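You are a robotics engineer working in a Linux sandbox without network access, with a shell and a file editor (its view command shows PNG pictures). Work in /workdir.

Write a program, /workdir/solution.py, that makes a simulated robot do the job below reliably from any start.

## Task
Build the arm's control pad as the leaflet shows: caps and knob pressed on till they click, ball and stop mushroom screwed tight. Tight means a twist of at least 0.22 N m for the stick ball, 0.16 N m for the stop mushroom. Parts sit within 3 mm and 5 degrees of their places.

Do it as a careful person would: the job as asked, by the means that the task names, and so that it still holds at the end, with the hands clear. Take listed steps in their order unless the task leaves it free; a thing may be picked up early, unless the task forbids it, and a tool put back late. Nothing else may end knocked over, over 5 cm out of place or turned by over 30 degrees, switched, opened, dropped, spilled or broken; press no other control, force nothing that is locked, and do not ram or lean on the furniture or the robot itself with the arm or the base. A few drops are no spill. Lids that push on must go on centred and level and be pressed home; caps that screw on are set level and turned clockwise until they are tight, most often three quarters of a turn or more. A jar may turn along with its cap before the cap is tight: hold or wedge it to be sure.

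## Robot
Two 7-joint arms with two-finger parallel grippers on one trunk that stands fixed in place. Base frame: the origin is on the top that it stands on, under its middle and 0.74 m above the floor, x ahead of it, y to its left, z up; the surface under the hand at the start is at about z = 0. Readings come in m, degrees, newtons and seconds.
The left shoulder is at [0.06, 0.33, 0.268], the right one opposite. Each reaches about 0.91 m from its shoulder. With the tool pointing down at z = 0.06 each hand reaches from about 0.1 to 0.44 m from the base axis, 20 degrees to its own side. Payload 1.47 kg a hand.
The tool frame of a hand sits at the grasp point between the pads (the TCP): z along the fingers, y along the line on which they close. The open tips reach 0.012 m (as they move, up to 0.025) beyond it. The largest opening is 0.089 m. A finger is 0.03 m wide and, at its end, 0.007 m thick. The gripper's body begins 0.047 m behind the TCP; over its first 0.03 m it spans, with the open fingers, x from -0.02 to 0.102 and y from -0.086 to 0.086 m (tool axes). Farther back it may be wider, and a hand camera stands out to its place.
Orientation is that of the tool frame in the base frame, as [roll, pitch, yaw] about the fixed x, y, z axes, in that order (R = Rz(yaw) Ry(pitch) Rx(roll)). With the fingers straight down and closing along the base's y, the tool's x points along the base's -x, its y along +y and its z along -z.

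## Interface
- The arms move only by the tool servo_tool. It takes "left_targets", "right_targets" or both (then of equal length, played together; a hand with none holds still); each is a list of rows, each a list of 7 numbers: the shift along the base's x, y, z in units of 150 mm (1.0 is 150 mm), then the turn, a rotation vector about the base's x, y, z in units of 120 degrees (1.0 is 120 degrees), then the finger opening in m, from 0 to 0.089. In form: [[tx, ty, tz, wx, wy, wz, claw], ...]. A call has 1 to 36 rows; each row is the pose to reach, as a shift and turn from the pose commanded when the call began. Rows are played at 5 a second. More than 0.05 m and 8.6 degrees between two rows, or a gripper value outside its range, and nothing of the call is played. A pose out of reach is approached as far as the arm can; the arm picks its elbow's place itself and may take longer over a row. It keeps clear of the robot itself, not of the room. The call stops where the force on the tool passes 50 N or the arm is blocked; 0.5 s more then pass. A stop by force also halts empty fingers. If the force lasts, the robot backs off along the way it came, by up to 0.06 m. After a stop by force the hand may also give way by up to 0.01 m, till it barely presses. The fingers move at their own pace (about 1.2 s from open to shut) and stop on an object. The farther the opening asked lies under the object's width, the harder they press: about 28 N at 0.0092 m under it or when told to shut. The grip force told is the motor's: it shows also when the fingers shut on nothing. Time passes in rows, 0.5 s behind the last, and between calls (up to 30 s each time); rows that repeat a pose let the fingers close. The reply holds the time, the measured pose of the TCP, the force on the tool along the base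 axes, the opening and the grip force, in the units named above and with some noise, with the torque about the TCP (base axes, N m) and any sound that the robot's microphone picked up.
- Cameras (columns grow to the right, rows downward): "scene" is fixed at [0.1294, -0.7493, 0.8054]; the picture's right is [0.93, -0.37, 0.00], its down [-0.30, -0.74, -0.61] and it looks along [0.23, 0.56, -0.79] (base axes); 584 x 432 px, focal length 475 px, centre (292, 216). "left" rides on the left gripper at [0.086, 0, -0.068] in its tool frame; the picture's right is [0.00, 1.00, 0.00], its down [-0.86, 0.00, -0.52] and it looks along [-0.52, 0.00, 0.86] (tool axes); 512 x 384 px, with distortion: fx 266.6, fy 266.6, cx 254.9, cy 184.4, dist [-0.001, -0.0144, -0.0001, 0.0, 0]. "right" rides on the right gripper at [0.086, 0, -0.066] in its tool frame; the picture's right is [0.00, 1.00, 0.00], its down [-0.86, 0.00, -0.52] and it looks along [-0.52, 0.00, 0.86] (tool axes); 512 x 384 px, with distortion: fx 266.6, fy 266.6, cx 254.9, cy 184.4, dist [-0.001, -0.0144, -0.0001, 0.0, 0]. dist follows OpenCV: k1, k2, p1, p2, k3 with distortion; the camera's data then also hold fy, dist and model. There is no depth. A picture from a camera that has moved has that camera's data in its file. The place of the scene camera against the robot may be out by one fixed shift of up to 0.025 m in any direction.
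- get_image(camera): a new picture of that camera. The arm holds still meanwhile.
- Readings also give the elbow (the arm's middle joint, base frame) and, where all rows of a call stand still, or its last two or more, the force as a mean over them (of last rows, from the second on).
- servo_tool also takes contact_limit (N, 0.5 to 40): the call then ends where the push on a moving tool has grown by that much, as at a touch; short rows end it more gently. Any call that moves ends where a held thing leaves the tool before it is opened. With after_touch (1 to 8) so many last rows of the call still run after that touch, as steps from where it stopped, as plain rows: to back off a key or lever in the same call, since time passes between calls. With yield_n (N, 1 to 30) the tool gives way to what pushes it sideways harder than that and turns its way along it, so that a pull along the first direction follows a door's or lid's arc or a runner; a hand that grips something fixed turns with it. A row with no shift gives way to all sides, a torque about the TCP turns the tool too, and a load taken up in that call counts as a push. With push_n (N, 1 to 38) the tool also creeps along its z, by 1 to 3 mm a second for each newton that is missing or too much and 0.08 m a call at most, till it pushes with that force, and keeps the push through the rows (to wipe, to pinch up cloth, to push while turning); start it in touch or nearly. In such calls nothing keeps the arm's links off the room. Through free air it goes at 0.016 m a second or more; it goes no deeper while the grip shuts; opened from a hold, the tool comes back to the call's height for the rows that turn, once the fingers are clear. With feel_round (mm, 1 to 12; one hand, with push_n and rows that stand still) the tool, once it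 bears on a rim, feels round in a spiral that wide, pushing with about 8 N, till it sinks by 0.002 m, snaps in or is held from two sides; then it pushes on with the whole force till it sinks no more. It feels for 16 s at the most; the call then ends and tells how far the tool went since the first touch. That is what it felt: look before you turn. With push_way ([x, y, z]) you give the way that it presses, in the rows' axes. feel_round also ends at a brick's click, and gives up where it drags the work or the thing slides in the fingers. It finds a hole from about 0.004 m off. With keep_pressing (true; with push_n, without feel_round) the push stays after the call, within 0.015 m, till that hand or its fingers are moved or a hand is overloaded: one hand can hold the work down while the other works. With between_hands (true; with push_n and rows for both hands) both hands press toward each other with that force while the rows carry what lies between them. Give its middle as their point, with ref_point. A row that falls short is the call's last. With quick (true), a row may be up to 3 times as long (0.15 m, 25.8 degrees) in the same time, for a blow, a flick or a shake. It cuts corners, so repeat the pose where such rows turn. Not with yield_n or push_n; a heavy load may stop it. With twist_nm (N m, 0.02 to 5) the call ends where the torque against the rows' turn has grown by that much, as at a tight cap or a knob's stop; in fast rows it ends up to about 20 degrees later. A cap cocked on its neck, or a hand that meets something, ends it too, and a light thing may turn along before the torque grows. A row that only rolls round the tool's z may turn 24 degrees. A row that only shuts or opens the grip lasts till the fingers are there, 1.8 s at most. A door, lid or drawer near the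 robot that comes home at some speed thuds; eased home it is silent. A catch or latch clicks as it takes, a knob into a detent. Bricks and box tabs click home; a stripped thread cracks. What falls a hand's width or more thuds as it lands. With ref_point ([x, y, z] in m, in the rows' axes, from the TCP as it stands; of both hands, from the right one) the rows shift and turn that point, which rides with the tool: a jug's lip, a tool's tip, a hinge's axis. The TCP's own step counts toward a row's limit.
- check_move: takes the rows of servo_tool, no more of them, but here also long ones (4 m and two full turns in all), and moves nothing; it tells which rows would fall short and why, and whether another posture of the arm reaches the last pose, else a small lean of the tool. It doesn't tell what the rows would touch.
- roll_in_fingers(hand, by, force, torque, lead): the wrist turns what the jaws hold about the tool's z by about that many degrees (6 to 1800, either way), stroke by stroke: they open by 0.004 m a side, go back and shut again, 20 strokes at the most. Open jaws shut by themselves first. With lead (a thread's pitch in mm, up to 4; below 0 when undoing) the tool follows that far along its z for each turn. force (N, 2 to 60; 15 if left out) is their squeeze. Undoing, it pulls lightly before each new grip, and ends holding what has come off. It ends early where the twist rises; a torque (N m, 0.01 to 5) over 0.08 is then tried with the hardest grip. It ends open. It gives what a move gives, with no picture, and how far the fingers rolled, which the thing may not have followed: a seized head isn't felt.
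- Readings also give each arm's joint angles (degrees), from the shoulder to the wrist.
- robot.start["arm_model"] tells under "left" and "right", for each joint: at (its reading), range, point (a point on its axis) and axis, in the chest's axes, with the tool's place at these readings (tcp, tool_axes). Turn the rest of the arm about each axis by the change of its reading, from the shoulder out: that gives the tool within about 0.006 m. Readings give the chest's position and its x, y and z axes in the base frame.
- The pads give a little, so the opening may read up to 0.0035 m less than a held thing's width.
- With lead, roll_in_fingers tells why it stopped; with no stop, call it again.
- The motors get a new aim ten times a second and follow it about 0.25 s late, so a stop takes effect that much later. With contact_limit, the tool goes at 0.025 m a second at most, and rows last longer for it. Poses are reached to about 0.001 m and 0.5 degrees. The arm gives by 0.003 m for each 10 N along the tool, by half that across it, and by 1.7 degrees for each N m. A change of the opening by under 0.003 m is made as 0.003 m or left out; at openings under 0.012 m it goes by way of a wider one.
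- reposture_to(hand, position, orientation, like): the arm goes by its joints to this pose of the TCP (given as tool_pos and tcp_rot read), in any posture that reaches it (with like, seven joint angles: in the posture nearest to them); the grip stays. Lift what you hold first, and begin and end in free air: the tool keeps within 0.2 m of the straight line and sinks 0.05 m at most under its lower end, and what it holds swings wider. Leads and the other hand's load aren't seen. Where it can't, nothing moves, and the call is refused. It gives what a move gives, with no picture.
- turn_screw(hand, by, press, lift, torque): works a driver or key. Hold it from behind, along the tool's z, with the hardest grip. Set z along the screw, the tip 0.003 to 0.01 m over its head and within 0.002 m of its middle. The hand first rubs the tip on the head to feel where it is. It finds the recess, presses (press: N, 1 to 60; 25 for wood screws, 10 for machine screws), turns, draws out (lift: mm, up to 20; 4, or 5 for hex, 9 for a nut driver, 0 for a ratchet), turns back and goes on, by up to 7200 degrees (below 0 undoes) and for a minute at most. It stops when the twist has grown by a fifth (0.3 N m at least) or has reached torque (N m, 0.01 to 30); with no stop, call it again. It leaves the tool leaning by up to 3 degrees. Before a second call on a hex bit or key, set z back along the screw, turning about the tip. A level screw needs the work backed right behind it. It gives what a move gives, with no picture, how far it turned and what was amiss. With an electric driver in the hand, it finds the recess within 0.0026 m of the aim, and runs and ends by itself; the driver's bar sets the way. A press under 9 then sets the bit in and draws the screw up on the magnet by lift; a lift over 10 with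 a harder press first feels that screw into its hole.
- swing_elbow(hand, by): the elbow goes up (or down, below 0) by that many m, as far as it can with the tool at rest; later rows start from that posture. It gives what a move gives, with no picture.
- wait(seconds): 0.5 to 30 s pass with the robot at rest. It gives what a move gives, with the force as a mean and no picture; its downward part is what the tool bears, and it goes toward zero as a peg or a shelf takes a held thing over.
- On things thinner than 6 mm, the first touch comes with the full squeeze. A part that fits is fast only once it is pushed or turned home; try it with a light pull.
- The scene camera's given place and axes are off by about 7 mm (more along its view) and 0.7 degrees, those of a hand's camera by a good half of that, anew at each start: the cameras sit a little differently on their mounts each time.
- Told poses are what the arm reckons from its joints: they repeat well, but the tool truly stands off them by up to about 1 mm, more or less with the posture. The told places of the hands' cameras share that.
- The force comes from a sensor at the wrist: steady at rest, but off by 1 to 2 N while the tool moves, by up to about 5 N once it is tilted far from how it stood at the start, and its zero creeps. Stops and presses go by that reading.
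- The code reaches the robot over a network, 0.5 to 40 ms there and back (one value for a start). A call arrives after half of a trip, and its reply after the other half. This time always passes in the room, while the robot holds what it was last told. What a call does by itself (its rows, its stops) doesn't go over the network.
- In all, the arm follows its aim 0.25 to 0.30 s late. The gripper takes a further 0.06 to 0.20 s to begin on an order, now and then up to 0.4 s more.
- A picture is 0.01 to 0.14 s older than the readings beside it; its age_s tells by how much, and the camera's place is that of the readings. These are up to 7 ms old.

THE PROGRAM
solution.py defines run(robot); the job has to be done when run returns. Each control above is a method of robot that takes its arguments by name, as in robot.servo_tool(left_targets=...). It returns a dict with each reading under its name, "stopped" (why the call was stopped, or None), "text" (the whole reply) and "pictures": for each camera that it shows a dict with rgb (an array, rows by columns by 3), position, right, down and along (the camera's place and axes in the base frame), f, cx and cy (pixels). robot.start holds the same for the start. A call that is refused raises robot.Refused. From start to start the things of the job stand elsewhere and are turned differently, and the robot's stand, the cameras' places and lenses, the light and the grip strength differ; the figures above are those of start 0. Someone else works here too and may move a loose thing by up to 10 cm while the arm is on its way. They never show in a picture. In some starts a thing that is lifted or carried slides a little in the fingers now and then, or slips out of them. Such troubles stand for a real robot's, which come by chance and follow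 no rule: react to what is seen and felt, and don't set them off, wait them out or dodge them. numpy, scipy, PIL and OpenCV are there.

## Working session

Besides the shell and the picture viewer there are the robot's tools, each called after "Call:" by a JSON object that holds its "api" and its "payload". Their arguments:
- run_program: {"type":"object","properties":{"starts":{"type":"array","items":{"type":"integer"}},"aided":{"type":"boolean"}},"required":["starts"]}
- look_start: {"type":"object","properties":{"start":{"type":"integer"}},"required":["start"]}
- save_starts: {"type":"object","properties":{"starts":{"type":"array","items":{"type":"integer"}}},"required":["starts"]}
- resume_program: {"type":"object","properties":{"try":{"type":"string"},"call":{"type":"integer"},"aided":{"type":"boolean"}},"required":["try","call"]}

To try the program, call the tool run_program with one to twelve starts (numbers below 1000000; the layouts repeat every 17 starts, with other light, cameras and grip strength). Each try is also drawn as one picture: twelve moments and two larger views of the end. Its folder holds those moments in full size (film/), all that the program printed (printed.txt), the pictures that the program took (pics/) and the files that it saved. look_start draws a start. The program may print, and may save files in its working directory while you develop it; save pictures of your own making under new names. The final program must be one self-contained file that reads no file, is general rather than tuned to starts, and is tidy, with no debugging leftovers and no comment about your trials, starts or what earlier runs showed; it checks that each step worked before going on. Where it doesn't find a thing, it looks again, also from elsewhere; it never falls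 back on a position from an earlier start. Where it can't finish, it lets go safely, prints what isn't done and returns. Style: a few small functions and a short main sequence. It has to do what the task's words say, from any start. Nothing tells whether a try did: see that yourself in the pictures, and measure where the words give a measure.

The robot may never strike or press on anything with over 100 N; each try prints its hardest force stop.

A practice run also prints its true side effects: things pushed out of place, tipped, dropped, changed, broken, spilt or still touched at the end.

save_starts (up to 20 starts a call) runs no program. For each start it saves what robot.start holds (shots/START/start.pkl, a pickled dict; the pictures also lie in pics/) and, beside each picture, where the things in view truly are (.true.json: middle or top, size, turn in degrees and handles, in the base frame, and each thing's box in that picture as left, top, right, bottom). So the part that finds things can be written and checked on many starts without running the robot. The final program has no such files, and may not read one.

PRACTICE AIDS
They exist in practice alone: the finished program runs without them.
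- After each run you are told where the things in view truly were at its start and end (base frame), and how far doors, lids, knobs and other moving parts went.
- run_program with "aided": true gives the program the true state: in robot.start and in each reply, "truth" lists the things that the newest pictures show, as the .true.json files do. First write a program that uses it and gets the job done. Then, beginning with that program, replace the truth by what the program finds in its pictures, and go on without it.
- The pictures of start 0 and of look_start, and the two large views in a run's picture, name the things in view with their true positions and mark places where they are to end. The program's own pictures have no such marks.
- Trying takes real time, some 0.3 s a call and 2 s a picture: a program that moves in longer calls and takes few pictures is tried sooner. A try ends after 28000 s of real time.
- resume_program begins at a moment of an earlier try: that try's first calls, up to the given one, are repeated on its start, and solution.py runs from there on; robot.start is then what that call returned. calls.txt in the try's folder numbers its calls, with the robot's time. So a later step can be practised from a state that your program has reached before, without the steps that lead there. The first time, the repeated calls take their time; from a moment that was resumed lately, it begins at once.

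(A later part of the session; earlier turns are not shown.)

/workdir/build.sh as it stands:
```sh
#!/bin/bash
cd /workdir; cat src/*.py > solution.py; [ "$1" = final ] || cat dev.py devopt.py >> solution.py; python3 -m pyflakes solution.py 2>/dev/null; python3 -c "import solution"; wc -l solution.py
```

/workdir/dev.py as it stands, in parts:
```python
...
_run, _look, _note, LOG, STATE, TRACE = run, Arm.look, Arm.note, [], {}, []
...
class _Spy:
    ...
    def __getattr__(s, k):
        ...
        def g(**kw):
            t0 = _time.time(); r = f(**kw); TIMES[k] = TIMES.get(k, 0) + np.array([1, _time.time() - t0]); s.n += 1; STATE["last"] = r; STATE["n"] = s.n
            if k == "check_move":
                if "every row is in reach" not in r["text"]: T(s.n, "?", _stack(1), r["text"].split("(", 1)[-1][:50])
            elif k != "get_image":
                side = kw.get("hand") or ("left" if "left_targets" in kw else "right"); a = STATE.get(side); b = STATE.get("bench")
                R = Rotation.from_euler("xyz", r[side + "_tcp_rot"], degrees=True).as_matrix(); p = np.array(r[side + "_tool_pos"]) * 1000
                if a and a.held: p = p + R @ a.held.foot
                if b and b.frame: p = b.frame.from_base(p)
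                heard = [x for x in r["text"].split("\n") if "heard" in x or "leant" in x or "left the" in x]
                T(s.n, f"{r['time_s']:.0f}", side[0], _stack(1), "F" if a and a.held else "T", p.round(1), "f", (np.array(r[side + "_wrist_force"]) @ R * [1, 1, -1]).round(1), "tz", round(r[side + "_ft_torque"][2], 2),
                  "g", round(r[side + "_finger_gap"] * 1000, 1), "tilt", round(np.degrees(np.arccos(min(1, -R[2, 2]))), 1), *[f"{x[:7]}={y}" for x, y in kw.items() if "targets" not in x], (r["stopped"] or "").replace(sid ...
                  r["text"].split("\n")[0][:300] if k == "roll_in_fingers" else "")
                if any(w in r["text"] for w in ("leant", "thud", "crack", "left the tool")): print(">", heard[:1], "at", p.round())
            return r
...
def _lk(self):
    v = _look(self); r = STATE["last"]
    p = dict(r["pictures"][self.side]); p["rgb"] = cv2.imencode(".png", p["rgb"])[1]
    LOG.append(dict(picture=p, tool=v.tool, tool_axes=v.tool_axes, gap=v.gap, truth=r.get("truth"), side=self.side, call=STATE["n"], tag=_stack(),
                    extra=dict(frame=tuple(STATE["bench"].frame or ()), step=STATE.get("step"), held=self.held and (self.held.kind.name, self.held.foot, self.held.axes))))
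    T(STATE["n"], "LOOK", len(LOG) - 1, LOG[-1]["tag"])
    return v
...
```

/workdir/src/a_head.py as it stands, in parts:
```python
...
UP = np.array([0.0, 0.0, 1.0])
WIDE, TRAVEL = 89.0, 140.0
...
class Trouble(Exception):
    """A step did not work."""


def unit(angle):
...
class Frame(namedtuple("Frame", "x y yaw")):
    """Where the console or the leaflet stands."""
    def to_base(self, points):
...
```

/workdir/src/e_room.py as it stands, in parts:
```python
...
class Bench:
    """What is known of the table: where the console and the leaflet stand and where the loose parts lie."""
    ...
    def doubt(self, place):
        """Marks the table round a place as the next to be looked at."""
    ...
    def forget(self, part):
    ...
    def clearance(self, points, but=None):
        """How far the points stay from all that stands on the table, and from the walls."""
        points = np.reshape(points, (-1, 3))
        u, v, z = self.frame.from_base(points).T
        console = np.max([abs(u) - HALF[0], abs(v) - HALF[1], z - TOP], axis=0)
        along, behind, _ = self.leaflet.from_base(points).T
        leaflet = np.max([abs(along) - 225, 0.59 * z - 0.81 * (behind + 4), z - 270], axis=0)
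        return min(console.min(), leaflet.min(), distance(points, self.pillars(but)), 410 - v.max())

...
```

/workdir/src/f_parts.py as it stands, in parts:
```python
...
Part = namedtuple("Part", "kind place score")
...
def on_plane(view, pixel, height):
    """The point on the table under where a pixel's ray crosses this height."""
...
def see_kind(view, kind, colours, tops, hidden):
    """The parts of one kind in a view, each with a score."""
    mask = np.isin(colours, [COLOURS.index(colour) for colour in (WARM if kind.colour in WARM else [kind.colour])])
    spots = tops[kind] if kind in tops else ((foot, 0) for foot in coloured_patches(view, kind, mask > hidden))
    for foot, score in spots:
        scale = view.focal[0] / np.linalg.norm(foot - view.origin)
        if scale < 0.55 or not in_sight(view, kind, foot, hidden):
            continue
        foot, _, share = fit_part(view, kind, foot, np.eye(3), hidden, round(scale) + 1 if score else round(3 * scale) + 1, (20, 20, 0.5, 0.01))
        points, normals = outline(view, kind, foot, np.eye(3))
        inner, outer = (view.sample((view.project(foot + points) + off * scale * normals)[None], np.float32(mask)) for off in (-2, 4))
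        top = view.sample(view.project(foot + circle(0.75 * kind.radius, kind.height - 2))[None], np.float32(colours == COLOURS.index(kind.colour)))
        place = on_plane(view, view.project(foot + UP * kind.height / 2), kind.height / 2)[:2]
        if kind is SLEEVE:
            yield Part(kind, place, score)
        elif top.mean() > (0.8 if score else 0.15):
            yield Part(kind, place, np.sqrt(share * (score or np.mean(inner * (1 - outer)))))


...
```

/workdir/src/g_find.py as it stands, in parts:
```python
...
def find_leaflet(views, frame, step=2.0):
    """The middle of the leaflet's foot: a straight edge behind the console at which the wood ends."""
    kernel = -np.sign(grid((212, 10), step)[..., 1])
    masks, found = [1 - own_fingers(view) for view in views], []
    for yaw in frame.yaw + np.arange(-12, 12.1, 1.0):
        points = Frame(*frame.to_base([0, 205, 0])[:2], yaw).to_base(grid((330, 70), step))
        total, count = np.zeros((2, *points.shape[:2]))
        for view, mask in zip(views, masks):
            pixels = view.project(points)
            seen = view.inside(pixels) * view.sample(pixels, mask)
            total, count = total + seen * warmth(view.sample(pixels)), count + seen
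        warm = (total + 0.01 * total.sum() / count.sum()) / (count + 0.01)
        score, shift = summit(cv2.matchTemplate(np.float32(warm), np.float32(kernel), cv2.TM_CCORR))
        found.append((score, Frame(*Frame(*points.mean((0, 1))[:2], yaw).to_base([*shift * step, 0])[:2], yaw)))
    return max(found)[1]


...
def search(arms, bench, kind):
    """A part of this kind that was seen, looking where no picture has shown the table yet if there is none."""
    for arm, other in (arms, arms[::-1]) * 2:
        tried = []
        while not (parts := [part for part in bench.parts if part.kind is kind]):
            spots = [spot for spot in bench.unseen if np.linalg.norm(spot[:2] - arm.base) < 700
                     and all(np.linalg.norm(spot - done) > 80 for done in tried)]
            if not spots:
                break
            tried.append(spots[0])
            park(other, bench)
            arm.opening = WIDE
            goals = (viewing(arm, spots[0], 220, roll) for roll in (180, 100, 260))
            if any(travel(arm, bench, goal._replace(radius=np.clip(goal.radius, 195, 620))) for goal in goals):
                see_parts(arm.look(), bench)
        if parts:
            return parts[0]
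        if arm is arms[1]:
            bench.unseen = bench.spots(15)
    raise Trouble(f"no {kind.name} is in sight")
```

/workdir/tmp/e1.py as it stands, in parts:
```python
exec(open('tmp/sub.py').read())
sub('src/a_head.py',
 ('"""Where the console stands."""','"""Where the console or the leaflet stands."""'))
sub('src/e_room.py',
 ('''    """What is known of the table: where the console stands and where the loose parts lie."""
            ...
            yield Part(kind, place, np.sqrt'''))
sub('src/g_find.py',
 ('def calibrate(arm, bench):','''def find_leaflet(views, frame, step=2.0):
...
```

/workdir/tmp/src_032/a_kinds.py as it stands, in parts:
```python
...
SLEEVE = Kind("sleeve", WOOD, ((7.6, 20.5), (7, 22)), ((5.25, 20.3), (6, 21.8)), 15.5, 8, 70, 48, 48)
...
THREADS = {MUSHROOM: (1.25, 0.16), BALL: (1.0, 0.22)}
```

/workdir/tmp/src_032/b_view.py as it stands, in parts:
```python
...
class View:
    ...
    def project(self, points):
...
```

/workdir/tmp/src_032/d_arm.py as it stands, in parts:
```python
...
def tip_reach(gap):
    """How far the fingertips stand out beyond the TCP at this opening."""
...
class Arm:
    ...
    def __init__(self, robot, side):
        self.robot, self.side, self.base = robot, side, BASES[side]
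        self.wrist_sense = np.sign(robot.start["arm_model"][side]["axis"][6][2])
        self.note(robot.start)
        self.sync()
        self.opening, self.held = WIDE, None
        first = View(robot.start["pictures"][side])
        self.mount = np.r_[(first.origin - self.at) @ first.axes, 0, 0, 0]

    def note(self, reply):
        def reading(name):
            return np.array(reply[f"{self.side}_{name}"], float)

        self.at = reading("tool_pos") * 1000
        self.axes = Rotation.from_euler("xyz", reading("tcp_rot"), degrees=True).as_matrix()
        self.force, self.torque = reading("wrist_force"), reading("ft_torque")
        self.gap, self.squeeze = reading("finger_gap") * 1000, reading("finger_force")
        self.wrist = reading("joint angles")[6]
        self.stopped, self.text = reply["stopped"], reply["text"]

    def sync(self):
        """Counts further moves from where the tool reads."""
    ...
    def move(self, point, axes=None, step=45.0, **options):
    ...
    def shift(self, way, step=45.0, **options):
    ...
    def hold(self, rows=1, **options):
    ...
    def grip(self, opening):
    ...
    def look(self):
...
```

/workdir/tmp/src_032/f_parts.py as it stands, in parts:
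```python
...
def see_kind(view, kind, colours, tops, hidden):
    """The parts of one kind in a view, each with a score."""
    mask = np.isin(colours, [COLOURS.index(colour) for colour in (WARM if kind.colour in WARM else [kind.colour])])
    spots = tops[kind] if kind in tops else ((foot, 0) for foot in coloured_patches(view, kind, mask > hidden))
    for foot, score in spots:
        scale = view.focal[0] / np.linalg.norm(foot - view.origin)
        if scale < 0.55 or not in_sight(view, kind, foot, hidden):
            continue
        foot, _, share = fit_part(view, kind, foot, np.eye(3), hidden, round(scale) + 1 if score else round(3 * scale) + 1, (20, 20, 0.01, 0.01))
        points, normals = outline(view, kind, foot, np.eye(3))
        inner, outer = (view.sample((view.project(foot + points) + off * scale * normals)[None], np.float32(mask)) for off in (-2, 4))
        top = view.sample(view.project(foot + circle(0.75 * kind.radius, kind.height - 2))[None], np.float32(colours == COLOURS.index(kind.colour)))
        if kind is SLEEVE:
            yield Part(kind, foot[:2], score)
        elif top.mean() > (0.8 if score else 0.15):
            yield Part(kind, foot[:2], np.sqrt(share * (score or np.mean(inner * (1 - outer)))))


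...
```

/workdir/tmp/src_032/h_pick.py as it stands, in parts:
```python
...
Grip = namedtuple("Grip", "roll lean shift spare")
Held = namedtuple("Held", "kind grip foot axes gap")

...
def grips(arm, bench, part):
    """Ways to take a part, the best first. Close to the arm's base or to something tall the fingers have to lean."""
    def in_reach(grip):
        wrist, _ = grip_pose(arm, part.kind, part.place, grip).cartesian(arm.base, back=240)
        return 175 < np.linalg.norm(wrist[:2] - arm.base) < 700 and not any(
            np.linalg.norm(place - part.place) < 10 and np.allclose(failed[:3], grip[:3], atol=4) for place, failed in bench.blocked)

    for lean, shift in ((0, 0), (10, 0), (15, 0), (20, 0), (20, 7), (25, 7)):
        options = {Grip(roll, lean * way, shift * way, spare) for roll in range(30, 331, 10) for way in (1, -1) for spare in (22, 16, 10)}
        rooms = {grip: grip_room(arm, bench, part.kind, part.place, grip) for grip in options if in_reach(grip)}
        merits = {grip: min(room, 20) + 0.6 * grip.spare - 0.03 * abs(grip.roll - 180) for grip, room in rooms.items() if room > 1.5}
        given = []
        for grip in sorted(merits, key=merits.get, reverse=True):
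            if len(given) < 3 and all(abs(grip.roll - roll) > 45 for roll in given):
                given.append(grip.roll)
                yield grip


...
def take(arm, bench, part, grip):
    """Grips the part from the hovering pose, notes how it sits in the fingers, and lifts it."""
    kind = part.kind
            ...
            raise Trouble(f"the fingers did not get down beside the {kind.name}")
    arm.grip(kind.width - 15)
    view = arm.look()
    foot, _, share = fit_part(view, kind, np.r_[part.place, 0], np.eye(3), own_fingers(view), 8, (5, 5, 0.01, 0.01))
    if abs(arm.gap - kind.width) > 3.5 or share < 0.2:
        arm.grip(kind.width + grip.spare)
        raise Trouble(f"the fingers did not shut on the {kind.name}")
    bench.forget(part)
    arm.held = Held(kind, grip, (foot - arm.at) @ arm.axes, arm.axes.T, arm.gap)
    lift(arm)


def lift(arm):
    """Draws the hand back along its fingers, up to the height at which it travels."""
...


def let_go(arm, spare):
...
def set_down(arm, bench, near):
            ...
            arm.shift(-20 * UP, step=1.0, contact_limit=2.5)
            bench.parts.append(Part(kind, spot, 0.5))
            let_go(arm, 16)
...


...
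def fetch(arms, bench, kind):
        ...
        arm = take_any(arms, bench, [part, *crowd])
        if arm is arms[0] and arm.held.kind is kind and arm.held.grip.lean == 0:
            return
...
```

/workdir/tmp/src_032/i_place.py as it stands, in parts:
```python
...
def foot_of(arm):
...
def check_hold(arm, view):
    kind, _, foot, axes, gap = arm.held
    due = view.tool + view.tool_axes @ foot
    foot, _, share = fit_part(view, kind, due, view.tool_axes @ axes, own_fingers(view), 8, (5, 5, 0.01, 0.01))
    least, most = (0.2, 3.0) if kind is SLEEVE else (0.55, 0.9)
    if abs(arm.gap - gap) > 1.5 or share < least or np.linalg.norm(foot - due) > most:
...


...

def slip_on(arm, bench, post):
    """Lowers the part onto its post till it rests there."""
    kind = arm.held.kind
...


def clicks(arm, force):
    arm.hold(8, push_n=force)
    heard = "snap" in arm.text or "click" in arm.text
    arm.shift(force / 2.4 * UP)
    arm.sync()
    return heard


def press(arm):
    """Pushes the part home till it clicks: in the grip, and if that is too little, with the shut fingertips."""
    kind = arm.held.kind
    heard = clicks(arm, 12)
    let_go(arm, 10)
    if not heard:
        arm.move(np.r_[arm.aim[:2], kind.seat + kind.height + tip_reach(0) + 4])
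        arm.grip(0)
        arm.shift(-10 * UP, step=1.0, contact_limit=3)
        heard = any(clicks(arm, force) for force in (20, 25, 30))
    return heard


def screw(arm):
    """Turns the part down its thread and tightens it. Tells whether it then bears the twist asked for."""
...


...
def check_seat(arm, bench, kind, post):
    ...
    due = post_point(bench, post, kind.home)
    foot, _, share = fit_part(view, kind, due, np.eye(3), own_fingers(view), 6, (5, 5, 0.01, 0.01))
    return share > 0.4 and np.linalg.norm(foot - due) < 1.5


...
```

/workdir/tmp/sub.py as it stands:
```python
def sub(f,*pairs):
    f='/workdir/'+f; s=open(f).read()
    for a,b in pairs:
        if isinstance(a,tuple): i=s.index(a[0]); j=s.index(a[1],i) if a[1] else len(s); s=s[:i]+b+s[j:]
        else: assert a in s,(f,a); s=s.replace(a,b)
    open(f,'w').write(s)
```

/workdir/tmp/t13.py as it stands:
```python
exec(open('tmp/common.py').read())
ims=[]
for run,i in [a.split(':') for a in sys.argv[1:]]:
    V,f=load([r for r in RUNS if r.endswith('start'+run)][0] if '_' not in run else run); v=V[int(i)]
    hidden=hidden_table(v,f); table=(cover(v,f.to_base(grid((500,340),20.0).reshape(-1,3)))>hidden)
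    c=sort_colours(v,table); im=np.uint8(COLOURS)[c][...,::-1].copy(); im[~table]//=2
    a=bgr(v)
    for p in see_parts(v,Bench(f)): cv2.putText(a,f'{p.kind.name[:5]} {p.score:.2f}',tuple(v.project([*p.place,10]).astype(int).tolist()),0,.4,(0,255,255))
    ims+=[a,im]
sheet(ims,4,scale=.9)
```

View /workdir/tmp/a.png

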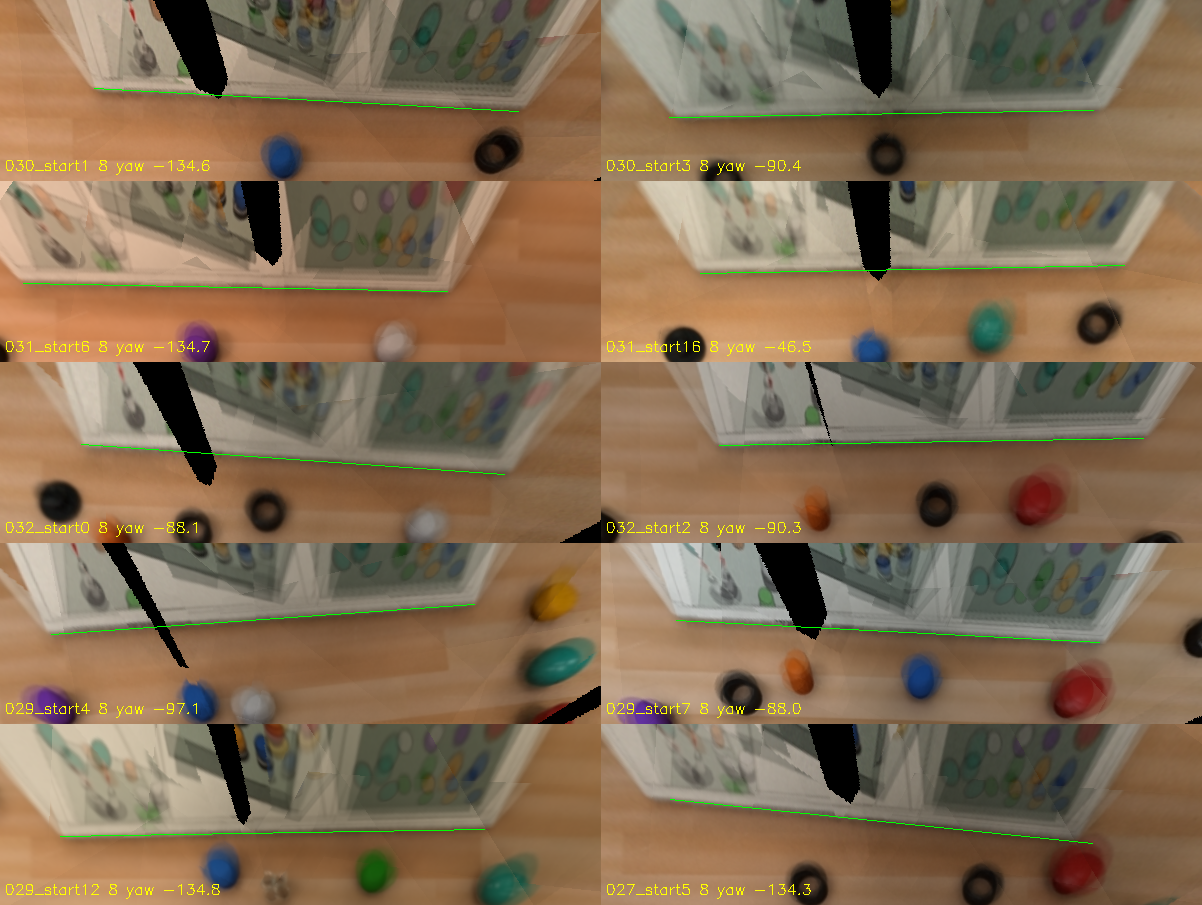

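```bash
cd /workdir; cat > tmp/e2.py <<'EOF'
exec(open('tmp/sub.py').read())
sub('src/g_find.py',
 ('''        warm = (total + 0.01 * total.sum() / count.sum()) / (count + 0.01)
''','''        warm = (total + 0.01 * total.sum() / count.sum()) / (count + 0.01)
        warm = np.clip(warm, *np.percentile(warm, [20, 75]))
'''),
 ('''    raise Trouble(f"no {kind.name} is in sight")''','''    raise Hopeless(f"no {kind.name} is in sight")'''))
sub('src/a_head.py',('''    """A step did not work."""
''','''    """A step did not work and may be tried again."""


class Hopeless(Exception):
    """The job cannot be finished."""
'''))
sub('src/e_room.py',('abs(along) - 225','abs(along) - 235'))
sub('src/d_arm.py',
 ('''        self.opening, self.held = WIDE, None
''',''''''),
 ('''        self.note(robot.start)
''','''        self.opening, self.held, self.clicked = WIDE, None, False
        self.note(robot.start)
'''),
 ('''        self.stopped, self.text = reply["stopped"], reply["text"]
''','''        self.stopped = reply["stopped"]
        self.clicked |= "snap" in reply["text"] or "click" in reply["text"]
'''))
sub('src/h_pick.py',
 ('''    for lean, shift in ((0, 0), (10, 0), (15, 0), (20, 0), (20, 7), (25, 7)):
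''','''    for lean, shift in ((0, 0), (10, 0), (0, 7), (15, 0), (10, 7), (20, 0), (15, 7), (25, 0), (20, 7), (25, 7)):
        if (15 + shift) * unit(lean)[1] > part.kind.height - 6.2:
            continue
'''),
 (('    arm.grip(kind.width - 15)\n    view = arm.look()','def lift'),'''    arm.grip(kind.width - 15)
    bench.forget(part)
    if abs(arm.gap - kind.width) > 3.5:
        arm.grip(kind.width + grip.spare)
        bench.doubt(part.place)
        raise Trouble(f"the fingers did not shut on the {kind.name}")
    arm.held = Held(kind, grip, (np.r_[part.place, 0] - arm.at) @ arm.axes * [1, 0, 1], arm.gap)
    lift(arm)


'''),
 ('"kind grip foot axes gap"','"kind grip foot gap"'),
 ('arm.held.grip.lean == 0:','arm.held.grip.lean == arm.held.grip.shift == 0:'),
 ('''            bench.parts.append(Part(kind, spot, 0.5))''','''            bench.parts.append(Part(kind, foot_of(arm)[:2], 0.5))'''))
sub('src/i_place.py',
 ('kind, _, foot, axes, gap = arm.held','kind, _, foot, gap = arm.held'),
 ('due, view.tool_axes @ axes, own','due, np.eye(3), own'),
 ('(0.55, 0.9)','(0.55, 1.6)'),
 (('def clicks','def screw'),'''def clicks(arm, force):
    arm.hold(8, push_n=force)
    arm.shift(force / 2.4 * UP)
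    arm.sync()
    return arm.clicked


def press(arm, kind):
    """Pushes the part home till it clicks: in the grip, and if that is too little, with the shut fingertips."""
    clicks(arm, 12)
    let_go(arm, 10)
    if not arm.clicked:
        arm.move(np.r_[arm.aim[:2], kind.seat + kind.height + tip_reach(0) + 4])
        arm.grip(0)
        arm.shift(-10 * UP, step=1.0, contact_limit=3)
    return arm.clicked or any(clicks(arm, force) for force in (20, 25, 30))


'''),
 ('''    return share > 0.4 and np.linalg.norm(foot - due) < 1.5''','''    return share > (0.2 if kind is SLEEVE else 0.4) and np.linalg.norm(foot - due) < 2.5'''),
 ('''    slip_on(arm, bench, post)
    if kind in THREADS''','''    arm.clicked = False
    slip_on(arm, bench, post)
    if kind in THREADS'''),
 ('        press(arm)\n','        press(arm, kind)\n'))
sub('dev.py',
 ('held=self.held and (self.held.kind.name, self.held.foot, self.held.axes)','leaflet=tuple(STATE["bench"].leaflet), held=self.held and (self.held.kind.name, self.held.foot)'),
 ('''            if k == "check_move":''','''            if r.get("time_s", 0) > 1750: raise RuntimeError("dev time guard")
            if k == "check_move":'''),
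 ('''r["text"].split("\\n")[0][:300] if k == "roll_in_fingers" else "")''','''" | ".join(x for x in r["text"].split("\\n") if not x.startswith(("left_", "right_", "time_s", "chest", "truth", "heard", "stopped")))[:300])'''))
EOF
python3 tmp/e2.py; ./build.sh; python3 tmp/t16.py; cat tmp/t9.py
```

```text
1138 solution.py
030_start1 [ 498.27   47.95 -137.58] [  5.95 200.12   0.  ] -3.0 0.7793633937835693
030_start3 [ 545.04 -288.13  -89.4 ] [-15.61 186.72   0.  ] 1.0 0.7950236797332764
031_start6 [ 531.4    20.37 -135.66] [-64.85 193.75   0.  ] -1.0 0.7970321178436279
031_start16 [454.4   74.55 -45.49] [ 11.28 211.79   0.  ] 1.0 0.8119049072265625
032_start0 [ 556.96 -183.01  -91.1 ] [ -4.51 202.67   0.  ] -3.0 1.0680303573608398
032_start2 [ 577.43 -282.19  -89.3 ] [ 30.07 219.9    0.  ] 1.0 0.7551405429840088
029_start4 [ 579.28 -201.76  -93.09] [-37.56 223.53   0.  ] 4.0 0.7680213451385498
029_start7 [ 552.61 -201.66  -91.03] [-12.11 211.98   0.  ] -3.0 0.7786409854888916
029_start12 [ 481.69   53.07 -133.79] [-26.81 191.79   0.  ] 1.0 0.7592978477478027
027_start5 [ 495.78   50.28 -140.27] [-44.79 205.42   0.  ] -6.0 0.7926335334777832
exec(open('tmp/common.py').read())
import collections
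good=collections.defaultdict(list); ims=[]
for run in sys.argv[1:] or RUNS:
    V,f=load(run); T=truths(V); t0=time.time(); names=collections.defaultdict(collections.Counter)
    for i,v in enumerate(V):
        P=see_parts(v,Bench(f)); hid=hidden_table(v,f); bad=[]
        for p in P:
            m=[(np.linalg.norm(c[:2]-p.place),j) for j,(n,c) in enumerate(T) if n in p.kind.name]; d=min(m)[0] if m else 99
            if d<5: good[p.kind.name].append((p.score,d)); names[min(m)[1]][p.kind.name]+=1
            elif p.kind is KNOB and not any(n=='knob' for n,c in T) and p.score>.7: pass
            else: bad.append(('FP',p.kind.name,p.place.round(),round(float(p.score),2),v.project([*p.place,10]).round()))
        for n,c in T:
            px=v.project(circle(22,c[2])+[*c[:2],0])
            if v.inside(px,3).all() and v.sample(px[None],hid).max()<.5 and np.linalg.norm(c-v.origin)<400 and not any(n in p.kind.name and np.linalg.norm(c[:2]-p.place)<5 for p in P):
                bad.append(('MISS',n,c[:2],round(np.linalg.norm(c-v.origin)),v.project(c).round()))
        for b in bad:
            print(run,i,*b); im=v.sample(b[-1]+grid((30,30),.4)[...,:2]).astype(np.uint8)[...,::-1].copy()
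            cv2.putText(im,f'{b[0]} {b[1]}',(2,12),0,.4,(0,255,255)); cv2.putText(im,f'{run[9:]}:{i} {b[3]}',(2,145),0,.4,(0,255,255)); ims.append(im)
    print(run,'s/view',round((time.time()-t0)/len(V),2),[dict(c) for c in names.values() if len(c)>1])
for k,g in good.items(): g=np.array(g); print(k,len(g),'score',np.percentile(g[:,0],[0,5,25,50]),'err',np.percentile(g[:,1],[50,95,100]))
sheet(ims[:96],12)
```

```bash
cd /workdir; cat >> tmp/common.py <<'EOF'
def mkbench(V,f):
    b=Bench(f); W=[v for v in V if 'calib' in v.tag]
    b.leaflet=Frame(*V[-1].extra['leaflet']) if V[-1].extra and 'leaflet' in V[-1].extra else find_leaflet(W,f) if W else Frame(*f.to_base([0,200,0])[:2],f.yaw)
    return b
EOF
sed -i 's/V,f=load(run); T=truths(V)/V,f=load(run); B=mkbench(V,f); T=truths(V)/; s/P=see_parts(v,Bench(f)); hid=hidden_table(v,f)/B.parts=[]; P=see_parts(v,B); hid=hidden_table(v,B)/' tmp/t9.py
sed -i 's/hidden=hidden_table(v,f)/B=mkbench(V,f); hidden=hidden_table(v,B)/; s/see_parts(v,Bench(f))/see_parts(v,B)/' tmp/t13.py
time python3 tmp/t9.py 029_start2 029_start3 029_start4 029_start6 029_start7 029_start12 | tail -50; sed -i 's/(20, 20, 0.5, 0.01)/(20, 20, 0.01, 0.01)/' src/f_parts.py;  python3 tmp/t9.py 029_start2 029_start3 029_start4 029_start6 029_start7 029_start12 | tail -14; sed -i 's/(20, 20, 0.01, 0.01)/(20, 20, 0.5, 0.01)/' src/f_parts.py
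```

```text
029_start2 6 MISS ball [ 217. -315.] 272 [179. 257.]
029_start2 10 FP sleeve [ 197. -233.] 0.88 [263. 309.]
029_start2 10 MISS sleeve [ 199. -239.] 349 [263. 307.]
029_start2 s/view 0.58 []
029_start3 s/view 0.63 []
029_start4 6 MISS ball [ 490. -464.] 392 [479. 285.]
029_start4 s/view 0.63 []
029_start6 1 FP ring [526. 212.] 0.5 [303. 260.]
029_start6 8 MISS collar [192. -30.] 398 [129. 220.]
029_start6 11 MISS collar [192. -30.] 240 [60. 46.]
029_start6 s/view 0.82 []
029_start7 1 MISS mushroom [ 484. -382.] 344 [29. 39.]
029_start7 10 MISS ball [ 290. -432.] 294 [283. 268.]
029_start7 s/view 0.54 []
029_start12 4 MISS mushroom [167. 281.] 387 [347. 226.]
029_start12 5 MISS mushroom [167. 281.] 381 [148. 216.]
029_start12 7 MISS cap [482. 119.] 291 [417. 222.]
029_start12 11 MISS collar [ 157. -175.] 272 [478.  98.]
029_start12 s/view 0.61 []
collar 21 score [0.56 0.72 0.82 0.92] err [1.44 3.68 4.05]
green cap 55 score [0.67 0.74 0.88 0.92] err [0.95 2.26 3.07]
amber cap 21 score [0.62 0.63 0.88 0.9 ] err [2.05 3.01 3.58]
mushroom 30 score [0.63 0.68 0.81 0.9 ] err [1.29 2.27 2.86]
dust disc 15 score [0.55 0.68 0.77 0.92] err [0.99 1.8  1.81]
white cap 41 score [0.68 0.74 0.82 0.85] err [0.98 1.65 3.91]
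ball 32 score [0.55 0.57 0.66 0.76] err [0.94 1.66 2.16]
ring 122 score [0.5  0.55 0.69 0.75] err [0.85 2.32 4.33]
sleeve 30 score [0.59 0.67 0.73 0.83] err [1.4  3.11 4.23]
blue cap 35 score [0.52 0.54 0.73 0.88] err [1.03 1.9  3.76]
purple cap 26 score [0.79 0.85 0.91 0.95] err [0.91 1.44 1.67]
knob 15 score [0.85 0.89 0.98 0.99] err [0.78 1.31 1.31]
029_start12 11 MISS collar [ 157. -175.] 272 [478.  98.]
029_start12 s/view 1.1 []
collar 21 score [0.56 0.72 0.82 0.92] err [1.44 3.68 4.05]
green cap 55 score [0.67 0.74 0.88 0.92] err [0.96 2.26 3.07]
amber cap 21 score [0.62 0.63 0.87 0.9 ] err [2.04 3.01 3.58]
mushroom 30 score [0.63 0.68 0.8  0.89] err [1.29 2.27 2.86]
dust disc 15 score [0.54 0.68 0.77 0.92] err [0.98 1.8  1.81]
white cap 41 score [0.68 0.74 0.82 0.85] err [0.98 1.56 3.91]
ball 32 score [0.55 0.57 0.66 0.76] err [0.95 1.65 2.16]
ring 121 score [0.52 0.56 0.7  0.75] err [0.85 2.32 4.33]
sleeve 30 score [0.59 0.67 0.73 0.83] err [1.15 2.02 2.15]
blue cap 35 score [0.52 0.54 0.73 0.88] err [1.03 1.9  3.76]
purple cap 26 score [0.79 0.85 0.91 0.95] err [0.91 1.44 1.67]
knob 15 score [0.85 0.89 0.98 0.99] err [0.78 1.31 1.31]
real	1m19.764s
user	1m10.969s
sys	0m10.078s
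```

```bash
cd /workdir; cat > tmp/e3.py <<'EOF'
exec(open('tmp/sub.py').read())
sub('src/f_parts.py',
 ('''        place = on_plane(view, view.project(foot + UP * kind.height / 2), kind.height / 2)[:2]
''','''        middle = np.mean(kind.profile, axis=0)[1]
        place = on_plane(view, view.project(foot + middle * UP), middle)[:2]
'''))
EOF
python3 tmp/e3.py; ./build.sh; python3 tmp/t9.py 029_start2 029_start3 029_start7 | tail -12
```

```text
1139 solution.py
collar 14 score [0.56 0.66 0.87 0.93] err [1.64 3.81 4.05]
green cap 28 score [0.68 0.74 0.83 0.92] err [1.41 2.42 3.07]
amber cap 14 score [0.62 0.63 0.84 0.92] err [2.05 3.21 3.58]
mushroom 24 score [0.66 0.72 0.82 0.91] err [1.34 2.29 2.86]
dust disc 6 score [0.55 0.63 0.9  0.99] err [1.57 1.81 1.81]
white cap 16 score [0.74 0.75 0.84 0.88] err [1.2  1.68 2.06]
ball 18 score [0.55 0.56 0.63 0.7 ] err [1.   1.73 2.16]
ring 74 score [0.54 0.62 0.72 0.77] err [1.05 2.4  4.32]
sleeve 12 score [0.77 0.79 0.85 0.88] err [1.15 2.58 3.4 ]
blue cap 18 score [0.53 0.54 0.74 0.89] err [1.3  2.05 3.76]
purple cap 6 score [0.89 0.89 0.91 0.92] err [1.23 1.58 1.67]
knob 4 score [0.98 0.98 0.99 1.  ] err [1.12 1.29 1.31]
```

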